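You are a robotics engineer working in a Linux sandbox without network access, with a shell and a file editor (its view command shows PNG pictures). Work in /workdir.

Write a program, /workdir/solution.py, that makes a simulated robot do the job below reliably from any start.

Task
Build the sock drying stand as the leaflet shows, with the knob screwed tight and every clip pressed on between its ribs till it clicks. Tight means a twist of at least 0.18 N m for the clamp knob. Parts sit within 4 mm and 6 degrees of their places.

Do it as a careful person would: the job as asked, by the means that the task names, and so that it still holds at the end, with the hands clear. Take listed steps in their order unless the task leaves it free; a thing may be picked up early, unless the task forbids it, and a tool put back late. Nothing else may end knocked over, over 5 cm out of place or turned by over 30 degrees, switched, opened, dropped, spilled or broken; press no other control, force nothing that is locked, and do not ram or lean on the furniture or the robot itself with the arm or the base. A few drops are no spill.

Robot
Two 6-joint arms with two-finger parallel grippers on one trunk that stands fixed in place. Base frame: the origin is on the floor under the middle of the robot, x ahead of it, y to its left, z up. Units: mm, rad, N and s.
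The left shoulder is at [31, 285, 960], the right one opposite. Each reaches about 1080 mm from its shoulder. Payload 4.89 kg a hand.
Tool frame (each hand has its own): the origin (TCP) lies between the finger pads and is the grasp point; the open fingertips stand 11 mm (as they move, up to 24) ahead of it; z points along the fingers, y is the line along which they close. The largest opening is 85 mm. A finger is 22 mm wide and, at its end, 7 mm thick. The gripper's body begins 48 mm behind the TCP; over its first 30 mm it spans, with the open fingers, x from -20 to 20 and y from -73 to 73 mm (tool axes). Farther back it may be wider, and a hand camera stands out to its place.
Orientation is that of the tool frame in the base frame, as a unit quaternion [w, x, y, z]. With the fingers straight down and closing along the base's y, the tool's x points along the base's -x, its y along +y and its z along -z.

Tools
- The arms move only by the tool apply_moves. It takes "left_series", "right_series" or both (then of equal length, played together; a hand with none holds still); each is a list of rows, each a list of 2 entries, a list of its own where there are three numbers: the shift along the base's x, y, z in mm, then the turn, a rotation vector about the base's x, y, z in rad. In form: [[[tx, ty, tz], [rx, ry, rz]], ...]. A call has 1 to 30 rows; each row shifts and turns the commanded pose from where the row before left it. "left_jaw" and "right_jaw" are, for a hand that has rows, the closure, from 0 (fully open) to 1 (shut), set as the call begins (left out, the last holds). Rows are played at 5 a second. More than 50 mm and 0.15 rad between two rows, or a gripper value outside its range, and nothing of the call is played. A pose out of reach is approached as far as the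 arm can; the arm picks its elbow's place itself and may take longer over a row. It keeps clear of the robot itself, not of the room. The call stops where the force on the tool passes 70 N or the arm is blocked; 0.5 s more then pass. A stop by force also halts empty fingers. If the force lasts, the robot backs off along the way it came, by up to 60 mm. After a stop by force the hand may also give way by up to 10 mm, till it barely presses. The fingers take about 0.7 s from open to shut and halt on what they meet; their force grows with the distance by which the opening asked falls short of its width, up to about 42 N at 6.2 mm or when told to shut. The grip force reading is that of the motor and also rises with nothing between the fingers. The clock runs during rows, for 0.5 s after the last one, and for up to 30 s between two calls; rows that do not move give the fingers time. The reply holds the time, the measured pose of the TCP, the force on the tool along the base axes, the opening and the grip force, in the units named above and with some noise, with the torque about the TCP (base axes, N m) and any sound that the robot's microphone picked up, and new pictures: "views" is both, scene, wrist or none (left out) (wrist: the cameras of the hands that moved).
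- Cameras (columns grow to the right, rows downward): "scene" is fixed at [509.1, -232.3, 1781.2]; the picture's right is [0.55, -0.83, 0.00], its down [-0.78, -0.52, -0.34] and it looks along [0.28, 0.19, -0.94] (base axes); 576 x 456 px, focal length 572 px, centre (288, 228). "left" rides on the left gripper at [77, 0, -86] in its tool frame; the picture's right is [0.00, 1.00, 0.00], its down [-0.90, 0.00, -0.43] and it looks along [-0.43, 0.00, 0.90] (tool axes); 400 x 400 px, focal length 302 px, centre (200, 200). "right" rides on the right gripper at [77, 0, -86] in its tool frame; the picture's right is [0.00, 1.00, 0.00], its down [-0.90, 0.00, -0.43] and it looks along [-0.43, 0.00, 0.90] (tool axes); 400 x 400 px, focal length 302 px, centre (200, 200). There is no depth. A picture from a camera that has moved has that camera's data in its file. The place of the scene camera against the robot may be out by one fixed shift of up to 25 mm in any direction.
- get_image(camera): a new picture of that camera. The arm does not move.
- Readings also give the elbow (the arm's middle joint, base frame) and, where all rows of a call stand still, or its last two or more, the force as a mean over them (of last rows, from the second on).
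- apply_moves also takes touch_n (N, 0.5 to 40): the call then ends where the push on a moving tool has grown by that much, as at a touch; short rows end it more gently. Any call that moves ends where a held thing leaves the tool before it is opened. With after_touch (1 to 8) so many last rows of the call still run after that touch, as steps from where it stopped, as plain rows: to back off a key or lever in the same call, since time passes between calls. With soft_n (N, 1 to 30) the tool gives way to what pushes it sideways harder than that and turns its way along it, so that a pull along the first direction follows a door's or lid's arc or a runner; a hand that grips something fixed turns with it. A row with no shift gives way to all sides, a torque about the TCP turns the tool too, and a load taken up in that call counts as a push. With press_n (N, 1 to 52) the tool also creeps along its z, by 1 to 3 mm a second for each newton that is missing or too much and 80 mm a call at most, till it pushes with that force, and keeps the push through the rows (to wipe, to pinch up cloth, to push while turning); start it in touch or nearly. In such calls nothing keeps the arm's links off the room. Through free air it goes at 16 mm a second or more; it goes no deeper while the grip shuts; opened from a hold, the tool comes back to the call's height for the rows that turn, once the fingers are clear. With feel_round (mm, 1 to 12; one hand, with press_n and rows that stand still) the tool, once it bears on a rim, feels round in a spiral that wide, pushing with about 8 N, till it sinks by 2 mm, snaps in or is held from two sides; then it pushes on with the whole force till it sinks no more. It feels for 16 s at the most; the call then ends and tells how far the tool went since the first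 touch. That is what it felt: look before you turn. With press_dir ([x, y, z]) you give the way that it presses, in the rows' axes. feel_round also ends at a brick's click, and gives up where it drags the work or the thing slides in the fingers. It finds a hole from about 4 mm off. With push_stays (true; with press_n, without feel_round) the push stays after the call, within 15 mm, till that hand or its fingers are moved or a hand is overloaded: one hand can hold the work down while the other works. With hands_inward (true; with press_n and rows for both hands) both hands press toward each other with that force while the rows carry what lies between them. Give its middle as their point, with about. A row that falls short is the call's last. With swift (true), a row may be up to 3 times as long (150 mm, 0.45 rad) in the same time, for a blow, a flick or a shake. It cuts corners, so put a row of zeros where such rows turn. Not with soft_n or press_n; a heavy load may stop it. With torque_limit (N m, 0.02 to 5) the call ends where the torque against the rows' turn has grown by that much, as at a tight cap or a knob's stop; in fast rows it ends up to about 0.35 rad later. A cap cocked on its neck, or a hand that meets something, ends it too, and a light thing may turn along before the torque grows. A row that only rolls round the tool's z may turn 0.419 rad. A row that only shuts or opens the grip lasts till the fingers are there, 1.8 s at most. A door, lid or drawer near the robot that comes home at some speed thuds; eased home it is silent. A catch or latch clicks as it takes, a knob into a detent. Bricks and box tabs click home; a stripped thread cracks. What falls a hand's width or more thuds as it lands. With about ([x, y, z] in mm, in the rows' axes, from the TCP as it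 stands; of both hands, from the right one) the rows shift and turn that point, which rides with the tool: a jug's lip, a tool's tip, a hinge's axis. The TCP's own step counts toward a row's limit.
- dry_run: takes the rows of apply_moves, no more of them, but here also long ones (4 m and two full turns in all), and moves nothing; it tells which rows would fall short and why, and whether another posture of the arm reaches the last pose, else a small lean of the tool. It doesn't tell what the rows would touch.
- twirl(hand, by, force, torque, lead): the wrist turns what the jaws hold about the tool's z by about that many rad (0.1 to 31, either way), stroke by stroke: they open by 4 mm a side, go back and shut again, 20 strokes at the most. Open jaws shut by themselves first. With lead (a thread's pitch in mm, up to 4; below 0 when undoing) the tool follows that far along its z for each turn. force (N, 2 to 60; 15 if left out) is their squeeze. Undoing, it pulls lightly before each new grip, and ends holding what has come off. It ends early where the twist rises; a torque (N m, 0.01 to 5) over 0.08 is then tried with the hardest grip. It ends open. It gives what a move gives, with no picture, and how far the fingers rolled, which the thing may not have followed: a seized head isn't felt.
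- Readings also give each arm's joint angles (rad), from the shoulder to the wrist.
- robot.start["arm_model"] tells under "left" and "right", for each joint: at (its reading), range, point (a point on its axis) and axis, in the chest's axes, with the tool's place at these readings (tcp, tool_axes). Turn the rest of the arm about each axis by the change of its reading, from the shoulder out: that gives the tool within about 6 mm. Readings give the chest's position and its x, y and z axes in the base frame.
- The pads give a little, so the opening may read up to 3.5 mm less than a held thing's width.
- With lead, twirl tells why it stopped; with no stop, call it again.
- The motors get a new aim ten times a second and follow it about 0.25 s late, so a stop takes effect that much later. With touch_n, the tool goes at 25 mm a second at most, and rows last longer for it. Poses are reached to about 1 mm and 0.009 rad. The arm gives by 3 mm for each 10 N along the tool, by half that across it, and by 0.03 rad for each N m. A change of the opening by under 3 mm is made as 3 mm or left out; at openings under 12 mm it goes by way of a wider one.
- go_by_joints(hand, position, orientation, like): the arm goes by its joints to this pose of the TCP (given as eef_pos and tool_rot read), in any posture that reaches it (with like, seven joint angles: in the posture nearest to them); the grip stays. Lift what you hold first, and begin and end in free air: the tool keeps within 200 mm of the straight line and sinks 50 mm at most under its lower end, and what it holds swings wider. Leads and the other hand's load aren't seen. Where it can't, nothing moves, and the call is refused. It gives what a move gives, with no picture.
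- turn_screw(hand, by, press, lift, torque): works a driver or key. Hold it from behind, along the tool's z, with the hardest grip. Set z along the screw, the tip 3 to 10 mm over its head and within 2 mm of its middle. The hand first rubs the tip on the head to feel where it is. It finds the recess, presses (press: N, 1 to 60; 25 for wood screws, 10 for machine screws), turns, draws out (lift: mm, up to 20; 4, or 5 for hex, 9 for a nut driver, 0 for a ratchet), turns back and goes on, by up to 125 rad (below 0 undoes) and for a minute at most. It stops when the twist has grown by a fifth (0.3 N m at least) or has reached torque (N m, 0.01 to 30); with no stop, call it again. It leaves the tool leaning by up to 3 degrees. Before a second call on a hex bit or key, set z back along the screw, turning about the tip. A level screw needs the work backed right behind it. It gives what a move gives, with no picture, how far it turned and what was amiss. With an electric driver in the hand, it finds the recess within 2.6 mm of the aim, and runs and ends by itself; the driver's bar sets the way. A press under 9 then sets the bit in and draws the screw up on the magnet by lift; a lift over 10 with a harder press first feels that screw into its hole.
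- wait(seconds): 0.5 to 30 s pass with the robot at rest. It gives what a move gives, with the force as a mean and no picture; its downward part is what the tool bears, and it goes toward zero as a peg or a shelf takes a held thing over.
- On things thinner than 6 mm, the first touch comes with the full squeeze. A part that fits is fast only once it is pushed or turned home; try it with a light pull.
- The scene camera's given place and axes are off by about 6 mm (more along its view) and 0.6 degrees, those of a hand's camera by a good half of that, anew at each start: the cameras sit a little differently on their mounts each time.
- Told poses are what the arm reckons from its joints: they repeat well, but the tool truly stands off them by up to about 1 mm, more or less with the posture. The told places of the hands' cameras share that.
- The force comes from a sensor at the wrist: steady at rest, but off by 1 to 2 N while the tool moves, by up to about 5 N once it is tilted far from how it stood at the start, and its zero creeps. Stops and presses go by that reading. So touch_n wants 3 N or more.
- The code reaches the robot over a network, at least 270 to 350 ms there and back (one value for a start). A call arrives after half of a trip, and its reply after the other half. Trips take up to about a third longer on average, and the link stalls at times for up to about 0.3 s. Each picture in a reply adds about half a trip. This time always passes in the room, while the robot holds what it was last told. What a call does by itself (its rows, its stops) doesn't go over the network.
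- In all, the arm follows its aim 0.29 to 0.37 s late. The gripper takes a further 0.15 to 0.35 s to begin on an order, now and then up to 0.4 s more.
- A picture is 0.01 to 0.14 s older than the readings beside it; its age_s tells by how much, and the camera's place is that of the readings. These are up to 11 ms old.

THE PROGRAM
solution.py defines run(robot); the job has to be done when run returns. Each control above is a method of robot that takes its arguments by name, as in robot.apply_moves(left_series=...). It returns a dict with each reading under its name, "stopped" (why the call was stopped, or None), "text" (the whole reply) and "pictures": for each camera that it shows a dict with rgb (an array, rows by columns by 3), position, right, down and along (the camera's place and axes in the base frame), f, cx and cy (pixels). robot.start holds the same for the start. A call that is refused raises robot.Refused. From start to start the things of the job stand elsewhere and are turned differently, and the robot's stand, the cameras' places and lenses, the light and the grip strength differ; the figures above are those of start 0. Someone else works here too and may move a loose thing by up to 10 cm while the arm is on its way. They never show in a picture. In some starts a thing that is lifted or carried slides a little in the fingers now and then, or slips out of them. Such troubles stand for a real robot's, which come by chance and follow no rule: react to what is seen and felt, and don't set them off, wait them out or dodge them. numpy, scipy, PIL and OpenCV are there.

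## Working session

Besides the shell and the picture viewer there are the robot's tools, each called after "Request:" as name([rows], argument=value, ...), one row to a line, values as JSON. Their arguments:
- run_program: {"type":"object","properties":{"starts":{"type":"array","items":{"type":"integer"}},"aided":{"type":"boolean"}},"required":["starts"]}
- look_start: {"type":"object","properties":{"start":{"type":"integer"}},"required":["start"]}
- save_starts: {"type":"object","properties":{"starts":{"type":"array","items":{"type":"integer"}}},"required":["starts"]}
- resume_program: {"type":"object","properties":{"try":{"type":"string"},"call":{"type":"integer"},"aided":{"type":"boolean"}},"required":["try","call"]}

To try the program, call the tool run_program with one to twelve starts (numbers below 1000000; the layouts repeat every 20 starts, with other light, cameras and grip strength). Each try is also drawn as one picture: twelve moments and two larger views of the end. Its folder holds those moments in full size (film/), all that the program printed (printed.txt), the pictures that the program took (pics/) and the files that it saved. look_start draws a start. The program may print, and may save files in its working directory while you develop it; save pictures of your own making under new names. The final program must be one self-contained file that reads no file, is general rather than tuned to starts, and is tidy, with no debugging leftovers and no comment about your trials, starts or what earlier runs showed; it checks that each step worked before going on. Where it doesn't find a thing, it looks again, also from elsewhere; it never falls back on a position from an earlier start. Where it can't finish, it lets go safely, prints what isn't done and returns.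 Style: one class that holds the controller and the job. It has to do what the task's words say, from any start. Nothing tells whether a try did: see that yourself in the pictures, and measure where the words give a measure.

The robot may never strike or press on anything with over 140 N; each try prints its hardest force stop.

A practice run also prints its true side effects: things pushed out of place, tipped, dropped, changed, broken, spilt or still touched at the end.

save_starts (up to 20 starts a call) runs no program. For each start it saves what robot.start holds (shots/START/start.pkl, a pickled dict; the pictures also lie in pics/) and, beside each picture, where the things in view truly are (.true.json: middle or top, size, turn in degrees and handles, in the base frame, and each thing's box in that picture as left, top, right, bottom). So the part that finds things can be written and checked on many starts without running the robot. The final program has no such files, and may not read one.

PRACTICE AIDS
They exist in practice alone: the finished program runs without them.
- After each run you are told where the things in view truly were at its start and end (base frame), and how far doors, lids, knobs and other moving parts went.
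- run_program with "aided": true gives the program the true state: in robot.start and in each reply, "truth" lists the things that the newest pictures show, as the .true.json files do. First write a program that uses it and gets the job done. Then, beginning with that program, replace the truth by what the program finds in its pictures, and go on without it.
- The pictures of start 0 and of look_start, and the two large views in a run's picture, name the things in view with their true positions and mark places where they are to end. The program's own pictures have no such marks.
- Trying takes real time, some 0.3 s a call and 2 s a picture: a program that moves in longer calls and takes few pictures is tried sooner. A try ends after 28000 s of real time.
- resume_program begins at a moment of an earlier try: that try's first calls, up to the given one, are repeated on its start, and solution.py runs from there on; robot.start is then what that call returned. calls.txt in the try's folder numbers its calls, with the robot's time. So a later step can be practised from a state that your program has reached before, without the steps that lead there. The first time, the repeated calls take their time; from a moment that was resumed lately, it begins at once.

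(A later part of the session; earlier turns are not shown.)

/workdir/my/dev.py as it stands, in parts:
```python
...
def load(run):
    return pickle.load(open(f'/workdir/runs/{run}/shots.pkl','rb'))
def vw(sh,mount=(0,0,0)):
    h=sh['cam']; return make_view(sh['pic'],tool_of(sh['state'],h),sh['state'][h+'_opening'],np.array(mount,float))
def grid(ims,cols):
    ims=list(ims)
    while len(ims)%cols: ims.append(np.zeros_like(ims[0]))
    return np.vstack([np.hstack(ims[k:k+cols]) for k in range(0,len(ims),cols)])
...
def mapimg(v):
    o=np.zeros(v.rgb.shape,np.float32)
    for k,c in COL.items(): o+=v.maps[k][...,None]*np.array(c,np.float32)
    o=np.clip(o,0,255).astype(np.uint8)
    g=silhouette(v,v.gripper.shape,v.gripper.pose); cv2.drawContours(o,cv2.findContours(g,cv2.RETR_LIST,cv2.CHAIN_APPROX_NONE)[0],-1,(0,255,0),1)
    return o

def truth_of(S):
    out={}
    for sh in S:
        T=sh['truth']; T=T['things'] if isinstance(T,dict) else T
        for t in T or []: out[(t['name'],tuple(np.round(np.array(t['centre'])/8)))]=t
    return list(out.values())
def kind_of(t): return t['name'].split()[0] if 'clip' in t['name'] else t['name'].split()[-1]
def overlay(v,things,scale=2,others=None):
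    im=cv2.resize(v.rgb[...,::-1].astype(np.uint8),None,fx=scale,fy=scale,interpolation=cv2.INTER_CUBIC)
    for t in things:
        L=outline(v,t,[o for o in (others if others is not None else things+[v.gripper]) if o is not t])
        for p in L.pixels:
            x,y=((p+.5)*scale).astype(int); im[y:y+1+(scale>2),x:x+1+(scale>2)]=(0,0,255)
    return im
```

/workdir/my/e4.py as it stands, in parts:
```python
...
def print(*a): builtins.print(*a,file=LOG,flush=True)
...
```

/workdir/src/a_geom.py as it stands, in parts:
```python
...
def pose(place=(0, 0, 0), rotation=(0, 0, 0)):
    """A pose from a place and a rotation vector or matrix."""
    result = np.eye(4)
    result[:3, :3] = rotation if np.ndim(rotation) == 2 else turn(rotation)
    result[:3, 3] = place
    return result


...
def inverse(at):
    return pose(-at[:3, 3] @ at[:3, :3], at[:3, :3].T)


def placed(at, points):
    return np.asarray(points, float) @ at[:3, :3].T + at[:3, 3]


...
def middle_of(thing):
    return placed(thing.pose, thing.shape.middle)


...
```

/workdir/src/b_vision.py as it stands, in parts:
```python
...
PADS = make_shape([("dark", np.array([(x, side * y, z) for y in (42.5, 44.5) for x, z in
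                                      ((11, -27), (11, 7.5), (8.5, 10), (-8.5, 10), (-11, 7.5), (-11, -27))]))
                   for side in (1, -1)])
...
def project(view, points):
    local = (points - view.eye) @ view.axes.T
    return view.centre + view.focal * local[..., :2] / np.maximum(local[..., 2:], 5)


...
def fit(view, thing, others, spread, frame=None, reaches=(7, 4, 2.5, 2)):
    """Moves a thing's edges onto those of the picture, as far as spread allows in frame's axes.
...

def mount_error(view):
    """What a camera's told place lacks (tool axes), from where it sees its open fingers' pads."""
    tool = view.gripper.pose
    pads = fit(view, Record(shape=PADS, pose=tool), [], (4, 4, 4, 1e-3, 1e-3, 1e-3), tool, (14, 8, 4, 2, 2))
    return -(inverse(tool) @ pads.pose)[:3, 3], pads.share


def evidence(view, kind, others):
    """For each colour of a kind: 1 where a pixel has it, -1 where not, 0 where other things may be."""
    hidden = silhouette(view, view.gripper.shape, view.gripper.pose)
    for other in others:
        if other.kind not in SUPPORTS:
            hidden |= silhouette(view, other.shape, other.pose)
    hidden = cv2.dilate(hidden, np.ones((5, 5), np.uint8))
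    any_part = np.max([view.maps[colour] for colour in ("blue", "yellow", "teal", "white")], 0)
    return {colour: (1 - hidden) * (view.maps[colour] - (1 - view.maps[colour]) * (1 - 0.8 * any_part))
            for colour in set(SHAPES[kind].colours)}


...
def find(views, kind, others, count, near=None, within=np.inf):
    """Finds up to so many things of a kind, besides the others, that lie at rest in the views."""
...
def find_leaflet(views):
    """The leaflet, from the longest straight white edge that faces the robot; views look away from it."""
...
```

View /workdir/tmp/a.png

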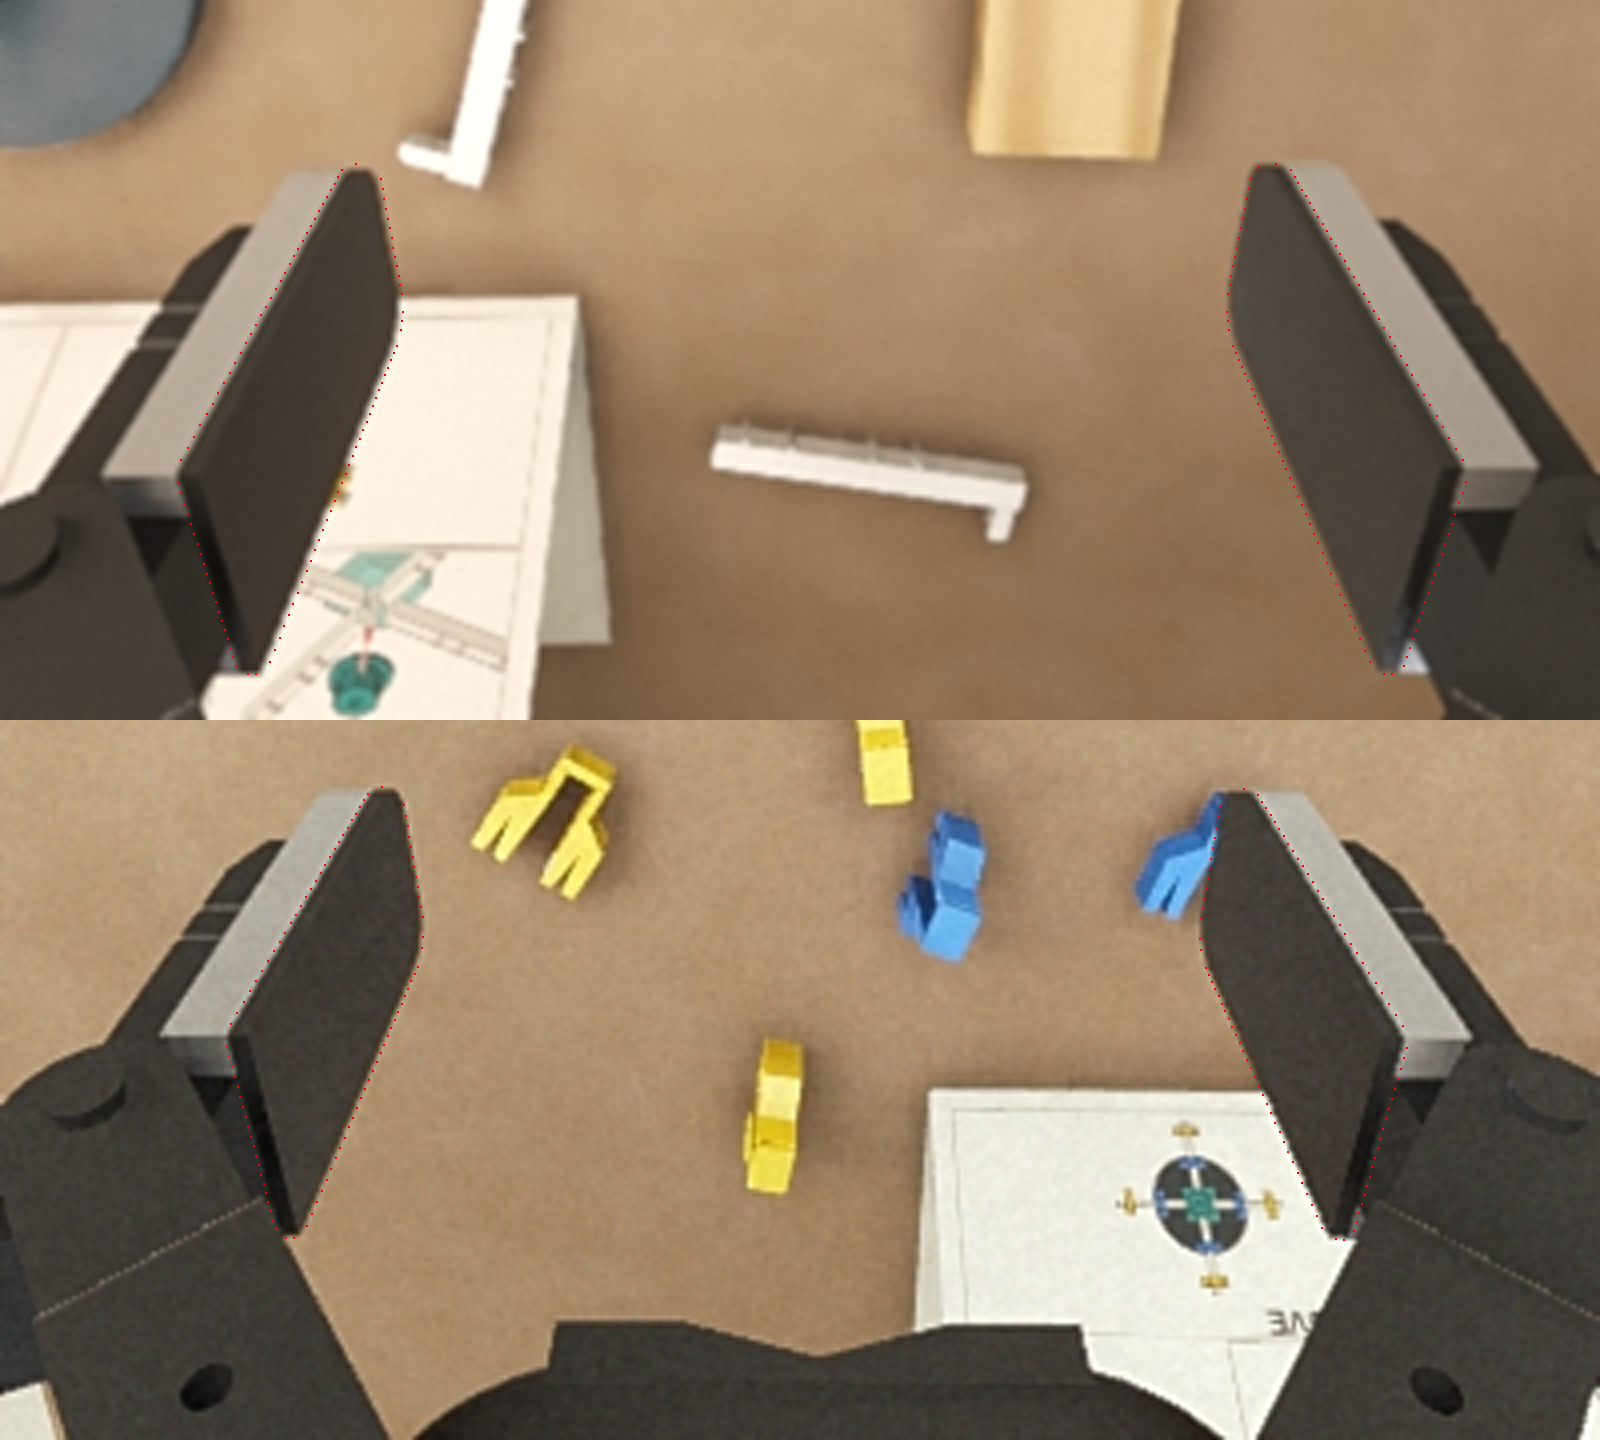

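```bash
cd /workdir && python3 - <<'E'
p='/workdir/src/b_vision.py'; s=open(p).read()
old=s[s.index("def mount_error"):s.index("def evidence")]
new='''def mount_error(view):
    """What a camera's told place lacks (tool axes), from where it sees its open fingers' pads."""
    tool, best = view.gripper.pose, None
    for guess in [0 * X, *box((-4, 4), (-3, 3), (-6, 6))]:
        pads = Record(shape=PADS, pose=tool @ pose(guess))
        result = fit(view, pads, [], (6, 6, 6, 1e-3, 1e-3, 1e-3), tool, (14, 8, 4, 2, 2))
        if best is None or result.share > best.share:
            best = result
        if best.share > 0.8:
            break
    return -(inverse(tool) @ best.pose)[:3, 3], best.share


'''
s=s.replace(old,new); open(p,'w').write(s)
E
cat >> my/dev.py <<'E'
def mounts(S):
    M={}
    for h in HANDS:
        r=[mount_error(vw(sh)) for sh in S if sh['cam']==h and sh['state'][h+'_opening']>84][:3]
        if r: M[h]=np.median([x[0] for x in r],0)
    return M
COUNT=dict(foot=1,batten=1,hub=1,pole=1,knob=1,arm=4,blue=4,yellow=4)
def describe(t):
    R=t.pose[:3,:3]; tilt=np.degrees(np.arccos(np.clip(R[2,2],-1,1)))
    return np.degrees(np.arctan2(R[1,0],R[0,0])),tilt
E
cat > tmp/t3.py <<'E'
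exec(open('/workdir/my/dev.py').read())
ims=[]; E={}
for s in [int(a) for a in sys.argv[1:]]:
    S=load(f'008_start{s}')[:6]; t0=time.time(); M=mounts(S); V=[vw(sh,M[sh['cam']]) for sh in S]
    lf=find_leaflet(V); things=[lf]; t1=time.time()
    for k,n in COUNT.items(): things+=find(V,k,things,n)
    msg=f'{s} t {t1-t0:.1f} {time.time()-t1:.1f} leaf {lf.pose[:2,3].round()} {describe(lf)[0]:.0f}'
    for tr in truth_of(S):
        k=kind_of(tr); c=[t for t in things if t.kind==k]
        if not c: msg+=f' | MISSING {k}'; continue
        mid=lambda t: middle_of(t) if k!='arm' else placed(t.pose,(62,0,-2))
        t=min(c,key=lambda t:norm(mid(t)-tr['centre'])); e=mid(t)-tr['centre']; yaw,tilt=describe(t)
        per={'foot':90,'hub':90,'arm':360}.get(k,180); dy=(yaw-tr['yaw']+per/2)%per-per/2 if k in('foot','hub','arm') or tr['tilt']<5 and k!='knob' else 0
        E.setdefault(k,[]).append([*e,dy,t.fill,t.share])
        if norm(e)>6 or abs(dy)>5 or abs(tilt-tr['tilt'])>4 or t.fill<.7 or t.share<.65: msg+=f"\n    {k} {tr['centre']} e{e.round()} dy {dy:.0f} tilt {tilt:.0f}/{tr['tilt']} fill {t.fill:.2f} sh {t.share:.2f}"
    print(msg,[t.kind for t in things].count('batten'))
    ims+=[overlay(V[i],things,1.6) for i in (3,0,2)]
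for k,e in E.items(): print(k,np.mean(e,0).round(2),np.std(e,0).round(2))
cv2.imwrite('/workdir/tmp/a.png',grid(ims[:6],3))
E
python3 tmp/t3.py 29 37 20 21 22 23 24 25 26 27 32 34
```

```text
29 t 0.5 6.0 leaf [1049.   21.] 3
    pole [736.0, 171.0, 753.0] e[-0. -3.  0.] dy 0 tilt 90/90 fill 0.59 sh 0.95
    arm [940.0, 352.0, 746.0] e[ 0. -2.  0.] dy -1 tilt 90/90 fill 0.61 sh 0.75
    blue [835.0, -127.0, 766.0] e[ 1. -0.  1.] dy -0 tilt 0/0 fill 0.65 sh 0.94
    blue [823.0, -192.0, 748.0] e[-0.  1. -0.] dy 0 tilt 90/90 fill 0.66 sh 0.94
    blue [745.0, -273.0, 766.0] e[ 1. -0.  0.] dy 0 tilt 0/0 fill 0.68 sh 1.00 1
37 t 0.4 3.3 leaf [1026.  116.] 3
    arm [777.0, 481.0, 762.0] e[ -3.   1. -13.] dy 0 tilt 9/0 fill 0.96 sh 0.96
    arm [848.0, 536.0, 762.0] e[  2.   0. -13.] dy 177 tilt 9/0 fill 0.86 sh 0.96
    arm [884.0, 563.0, 762.0] e[  2.   2. -13.] dy 176 tilt 9/0 fill 0.87 sh 0.95
    knob [762.0, -114.0, 751.0] e[-4. -0.  0.] dy 0 tilt 180/0 fill 0.84 sh 0.71
    blue [818.0, -51.0, 766.0] e[-1. -1.  0.] dy 2 tilt 0/0 fill 0.69 sh 0.94 1
20 t 0.3 5.1 leaf [1070.  -92.] -8
    foot [884.0, -57.0, 762.0] e[ 5.  0. -0.] dy -32 tilt 0/0 fill 0.93 sh 0.91
    arm [1078.0, 207.0, 746.0] e[-80. 150.   3.] dy 1 tilt 9/90 fill 0.65 sh 0.97
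    arm [998.0, 355.0, 749.0] e[-0.  2. -0.] dy -0 tilt 9/9 fill 0.65 sh 0.97
    knob [674.0, -350.0, 751.0] e[3. 5. 0.] dy 0 tilt 180/0 fill 0.87 sh 0.50
    blue [851.0, -239.0, 766.0] e[4. 0. 1.] dy -0 tilt 0/0 fill 0.62 sh 0.84
    blue [747.0, -287.0, 766.0] e[3. 0. 0.] dy -0 tilt 0/0 fill 0.62 sh 0.99
    blue [752.0, -365.0, 766.0] e[4. 2. 0.] dy -1 tilt 0/0 fill 0.64 sh 0.84 1
21 t 0.4 6.6 leaf [1051.  -41.] 2
    pole [672.0, 286.0, 753.0] e[ 2.  3. -0.] dy 0 tilt 90/90 fill 0.68 sh 1.00
    arm [1094.0, 392.0, 746.0] e[-247.  -74.   16.] dy 18 tilt 0/90 fill 0.67 sh 0.98
    arm [844.0, 317.0, 762.0] e[3. 1. 0.] dy -1 tilt 0/0 fill 0.67 sh 0.98
    arm [878.0, 221.0, 746.0] e[4. 1. 0.] dy -0 tilt 90/90 fill 0.69 sh 0.95
    knob [702.0, -377.0, 751.0] e[-2.  1.  0.] dy 0 tilt 0/0 fill 0.97 sh 0.65 | MISSING blue | MISSING blue | MISSING blue | MISSING blue
    yellow [936.0, -203.0, 766.0] e[-3. -0.  1.] dy -0 tilt 0/0 fill 0.65 sh 0.87
    yellow [867.0, -356.0, 766.0] e[-2.  1.  1.] dy 1 tilt 0/0 fill 0.65 sh 0.61 1
22 t 0.3 3.5 leaf [1084.   92.] -8
    pole [639.0, 330.0, 753.0] e[-2.  0.  0.] dy 0 tilt 90/90 fill 0.65 sh 0.97
    arm [901.0, 378.0, 762.0] e[-0. -0.  0.] dy 180 tilt 0/0 fill 0.74 sh 0.94
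    knob [694.0, -198.0, 751.0] e[ 1. -5.  0.] dy 0 tilt 180/0 fill 0.96 sh 0.51
    blue [837.0, -112.0, 766.0] e[ 1. -3.  1.] dy -1 tilt 0/0 fill 0.67 sh 0.89 1
23 t 0.3 3.8 leaf [1100.    2.] 13
    foot [851.0, 27.0, 762.0] e[-2. -2. -0.] dy -16 tilt 0/0 fill 0.90 sh 0.80
    pole [704.0, 412.0, 753.0] e[  1. -20.  -0.] dy 0 tilt 90/90 fill 0.67 sh 0.92
    knob [719.0, -204.0, 751.0] e[-1. -1.  0.] dy 0 tilt 180/0 fill 0.95 sh 0.69
    blue [814.0, -179.0, 766.0] e[0. 2. 0.] dy -0 tilt 0/0 fill 0.60 sh 0.99
    blue [843.0, -232.0, 766.0] e[0. 1. 0.] dy 1 tilt 0/0 fill 0.66 sh 0.96
    blue [813.0, -282.0, 766.0] e[-0.  1.  1.] dy -0 tilt 0/0 fill 0.68 sh 0.99
    blue [908.0, -284.0, 766.0] e[0. 0. 1.] dy -4 tilt 0/0 fill 0.68 sh 0.86 1
24 t 0.3 3.8 leaf [1018.   14.] 0
    arm [819.0, 421.0, 762.0] e[3. 0. 0.] dy -180 tilt 0/0 fill 0.75 sh 0.95
    arm [1103.0, 346.0, 746.0] e[6. 2. 0.] dy 0 tilt 90/90 fill 0.55 sh 0.98
    knob [730.0, -180.0, 751.0] e[-1. -2.  0.] dy 0 tilt 180/0 fill 0.81 sh 0.82
    blue [850.0, -153.0, 748.0] e[1. 1. 0.] dy 0 tilt 90/90 fill 0.68 sh 0.92
    blue [808.0, -241.0, 748.0] e[1. 1. 0.] dy 0 tilt 90/90 fill 0.68 sh 0.96
    blue [816.0, -294.0, 766.0] e[1. 1. 0.] dy 1 tilt 0/0 fill 0.59 sh 0.93
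    blue [911.0, -307.0, 766.0] e[ 1. -1.  1.] dy -2 tilt 0/0 fill 0.56 sh 0.84 1
25 t 0.3 3.6 leaf [1079.  -27.] -6
    knob [703.0, -440.0, 751.0] e[-0.  1.  0.] dy 0 tilt 180/0 fill 0.98 sh 0.68
    blue [825.0, -182.0, 766.0] e[0. 0. 0.] dy -1 tilt 0/0 fill 0.65 sh 0.94
    blue [810.0, -325.0, 748.0] e[ 1. -1. -0.] dy 0 tilt 90/90 fill 0.69 sh 0.92
    blue [919.0, -349.0, 766.0] e[ 1. -1.  1.] dy -0 tilt 0/0 fill 0.62 sh 0.80
    blue [808.0, -469.0, 766.0] e[-0. -0.  1.] dy -0 tilt 0/0 fill 0.60 sh 0.93 1
26 t 0.4 4.3 leaf [1037.    0.] 1
    arm [917.0, 277.0, 746.0] e[-8.  2. 13.] dy -1 tilt 180/90 fill 0.90 sh 0.92
    arm [855.0, 390.0, 762.0] e[ 1.  1. 21.] dy -1 tilt 180/0 fill 0.82 sh 0.93
    arm [899.0, 400.0, 762.0] e[ 1.  2. -0.] dy 179 tilt 0/0 fill 0.80 sh 0.98
    knob [756.0, -268.0, 751.0] e[-1.  1.  0.] dy 0 tilt 180/0 fill 0.96 sh 0.85
    blue [781.0, -164.0, 766.0] e[2. 0. 0.] dy -0 tilt 0/0 fill 0.64 sh 0.97
    blue [855.0, -220.0, 766.0] e[3. 1. 0.] dy 0 tilt 0/0 fill 0.69 sh 0.92 1
27 t 0.3 3.8 leaf [1029.  -76.] 1
    foot [876.0, 112.0, 762.0] e[-0.  3. -0.] dy -5 tilt 0/0 fill 0.89 sh 0.90
    pole [649.0, 337.0, 753.0] e[-1.  3.  0.] dy 0 tilt 90/90 fill 0.68 sh 0.99
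    arm [1033.0, 247.0, 746.0] e[-2.  3.  0.] dy -1 tilt 90/90 fill 0.70 sh 0.99
    knob [763.0, -249.0, 751.0] e[-4.  1.  0.] dy 0 tilt 180/0 fill 0.90 sh 0.97
    blue [759.0, -174.0, 766.0] e[-1.  1.  1.] dy -0 tilt 0/0 fill 0.64 sh 1.00
    blue [841.0, -236.0, 766.0] e[-1.  1.  1.] dy -1 tilt 0/0 fill 0.61 sh 0.98
    blue [751.0, -323.0, 766.0] e[-2.  0.  1.] dy -0 tilt 0/0 fill 0.60 sh 0.95
    blue [821.0, -332.0, 766.0] e[-1.  0.  0.] dy -1 tilt 0/0 fill 0.58 sh 0.94 1
32 t 0.3 3.7 leaf [1078.   61.] 8
    foot [740.0, -21.0, 762.0] e[ 0.  0. -0.] dy 5 tilt 0/0 fill 0.93 sh 0.97
    arm [995.0, 454.0, 746.0] e[-10.   2.  13.] dy 0 tilt 180/90 fill 0.80 sh 0.98
    knob [735.0, -298.0, 751.0] e[-2.  2.  0.] dy 0 tilt 180/0 fill 0.91 sh 0.84
    blue [842.0, -213.0, 748.0] e[ 0.  1. -0.] dy 0 tilt 90/90 fill 0.65 sh 0.86
    blue [818.0, -299.0, 766.0] e[0. 0. 0.] dy 1 tilt 0/0 fill 0.61 sh 0.94
    blue [840.0, -399.0, 766.0] e[-0.  1.  0.] dy 1 tilt 0/0 fill 0.60 sh 1.00 1
34 t 0.3 3.6 leaf [1070.    7.] -1
    arm [878.0, 415.0, 762.0] e[ 0. -1.  0.] dy 180 tilt 0/0 fill 0.77 sh 0.95
    arm [964.0, 240.0, 746.0] e[-7.  3. 13.] dy 0 tilt 180/90 fill 0.71 sh 0.86
    arm [1099.0, 283.0, 746.0] e[-6.  8. 13.] dy 180 tilt 180/90 fill 0.75 sh 0.87
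    knob [698.0, -203.0, 751.0] e[-1.  6.  0.] dy 0 tilt 180/0 fill 0.92 sh 0.66
    blue [948.0, -94.0, 748.0] e[-1.  2. -0.] dy 0 tilt 90/90 fill 0.63 sh 0.94
    blue [791.0, -234.0, 766.0] e[-1.  1.  0.] dy 0 tilt 0/0 fill 0.63 sh 1.00
    blue [953.0, -206.0, 766.0] e[-1.  0.  0.] dy -4 tilt 0/0 fill 0.52 sh 0.88
    blue [741.0, -388.0, 766.0] e[-1.  2.  1.] dy -1 tilt 0/0 fill 0.62 sh 1.00 1
foot [-0.    0.48 -0.   -3.69  0.92  0.92] [2.38e+00 1.61e+00 0.00e+00 1.01e+01 1.00e-02 5.00e-02]
pole [-0.49 -0.98 -0.    0.    0.71  0.97] [1.82 6.05 0.   0.   0.06 0.02]
hub [-0.25  0.27 -0.   -0.18  0.84  0.98] [1.67 0.96 0.   0.47 0.03 0.03]
arm [-7.45  2.58  1.06 18.93  0.8   0.96] [3.693e+01 2.414e+01 6.240e+00 6.560e+01 9.000e-02 5.000e-02]
knob [-1.    0.71  0.    0.    0.92  0.74] [1.88 2.76 0.   0.   0.05 0.15]
blue [ 0.53  0.15  0.35 -0.31  0.66  0.94] [1.46 1.13 0.23 1.05 0.06 0.05]
yellow [ 0.42  0.04  0.39 -0.12  0.91  0.88] [2.04 1.29 0.21 0.77 0.07 0.06]
```

```bash
cd /workdir && cat > tmp/t4.py <<'E'
exec(open('/workdir/my/dev.py').read())
ims=[]
def crop(s,i,P,r=62):
    S=load(f'008_start{s}'); v=vw(S[i]); u=project(v,np.array(P,float)).astype(int)
    o=[]
    for im in (v.rgb[...,::-1].astype(np.uint8),mapimg(v)):
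        im=np.pad(im,((r,r),(r,r),(0,0)))[u[1]:u[1]+2*r,u[0]:u[0]+2*r]
        o.append(cv2.resize(im,(310,310),interpolation=cv2.INTER_CUBIC))
    return np.vstack(o)
L=[crop(22,2,(901,378,762)),crop(24,4,(819,421,762)),crop(26,4,(880,395,762)),crop(34,2,(878,415,762)),crop(37,4,(850,536,762)),crop(21,4,(1094,392,746)),
   crop(21,3,(850,-350,760)),crop(20,3,(700,-340,760)),crop(23,2,(704,480,753)),crop(20,5,(884,-57,770)),crop(34,2,(1030,260,746),75),crop(26,2,(917,277,746))]
cv2.imwrite('/workdir/tmp/a.png',grid(L,6))
for s in (20,21,24,34):
    S=load(f'008_start{s}'); v=vw(S[3]); log=np.log(cv2.GaussianBlur(v.rgb,(0,0),.6)+4); r=log[...,0]-log[...,1]; b=log[...,2]-log[...,1]
    m=(r>.05)&(b<-.08); r0,b0=np.median(r[m]),np.median(b[m]); c=(r-r0+.2<-.25)
    h=((b-b0)/(r0-r))[c]; print(s,round(r0,2),round(b0,2),np.histogram(h,np.arange(0,1.3,.1))[0])
E
python3 tmp/t4.py
```

```text
20 0.1 -0.15 [   0  305 3059  292   14    0  634  659  340  166   75   48]
21 0.16 -0.16 [   0  826 2440  106   15    3   66  255  288  208  130   63]
24 0.15 -0.21 [   1  164 2797  308   20    5    0  749  537  320   70   29]
34 0.15 -0.23 [  19  198 2280  813    6    2   82  608  392  193  104   61]
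```

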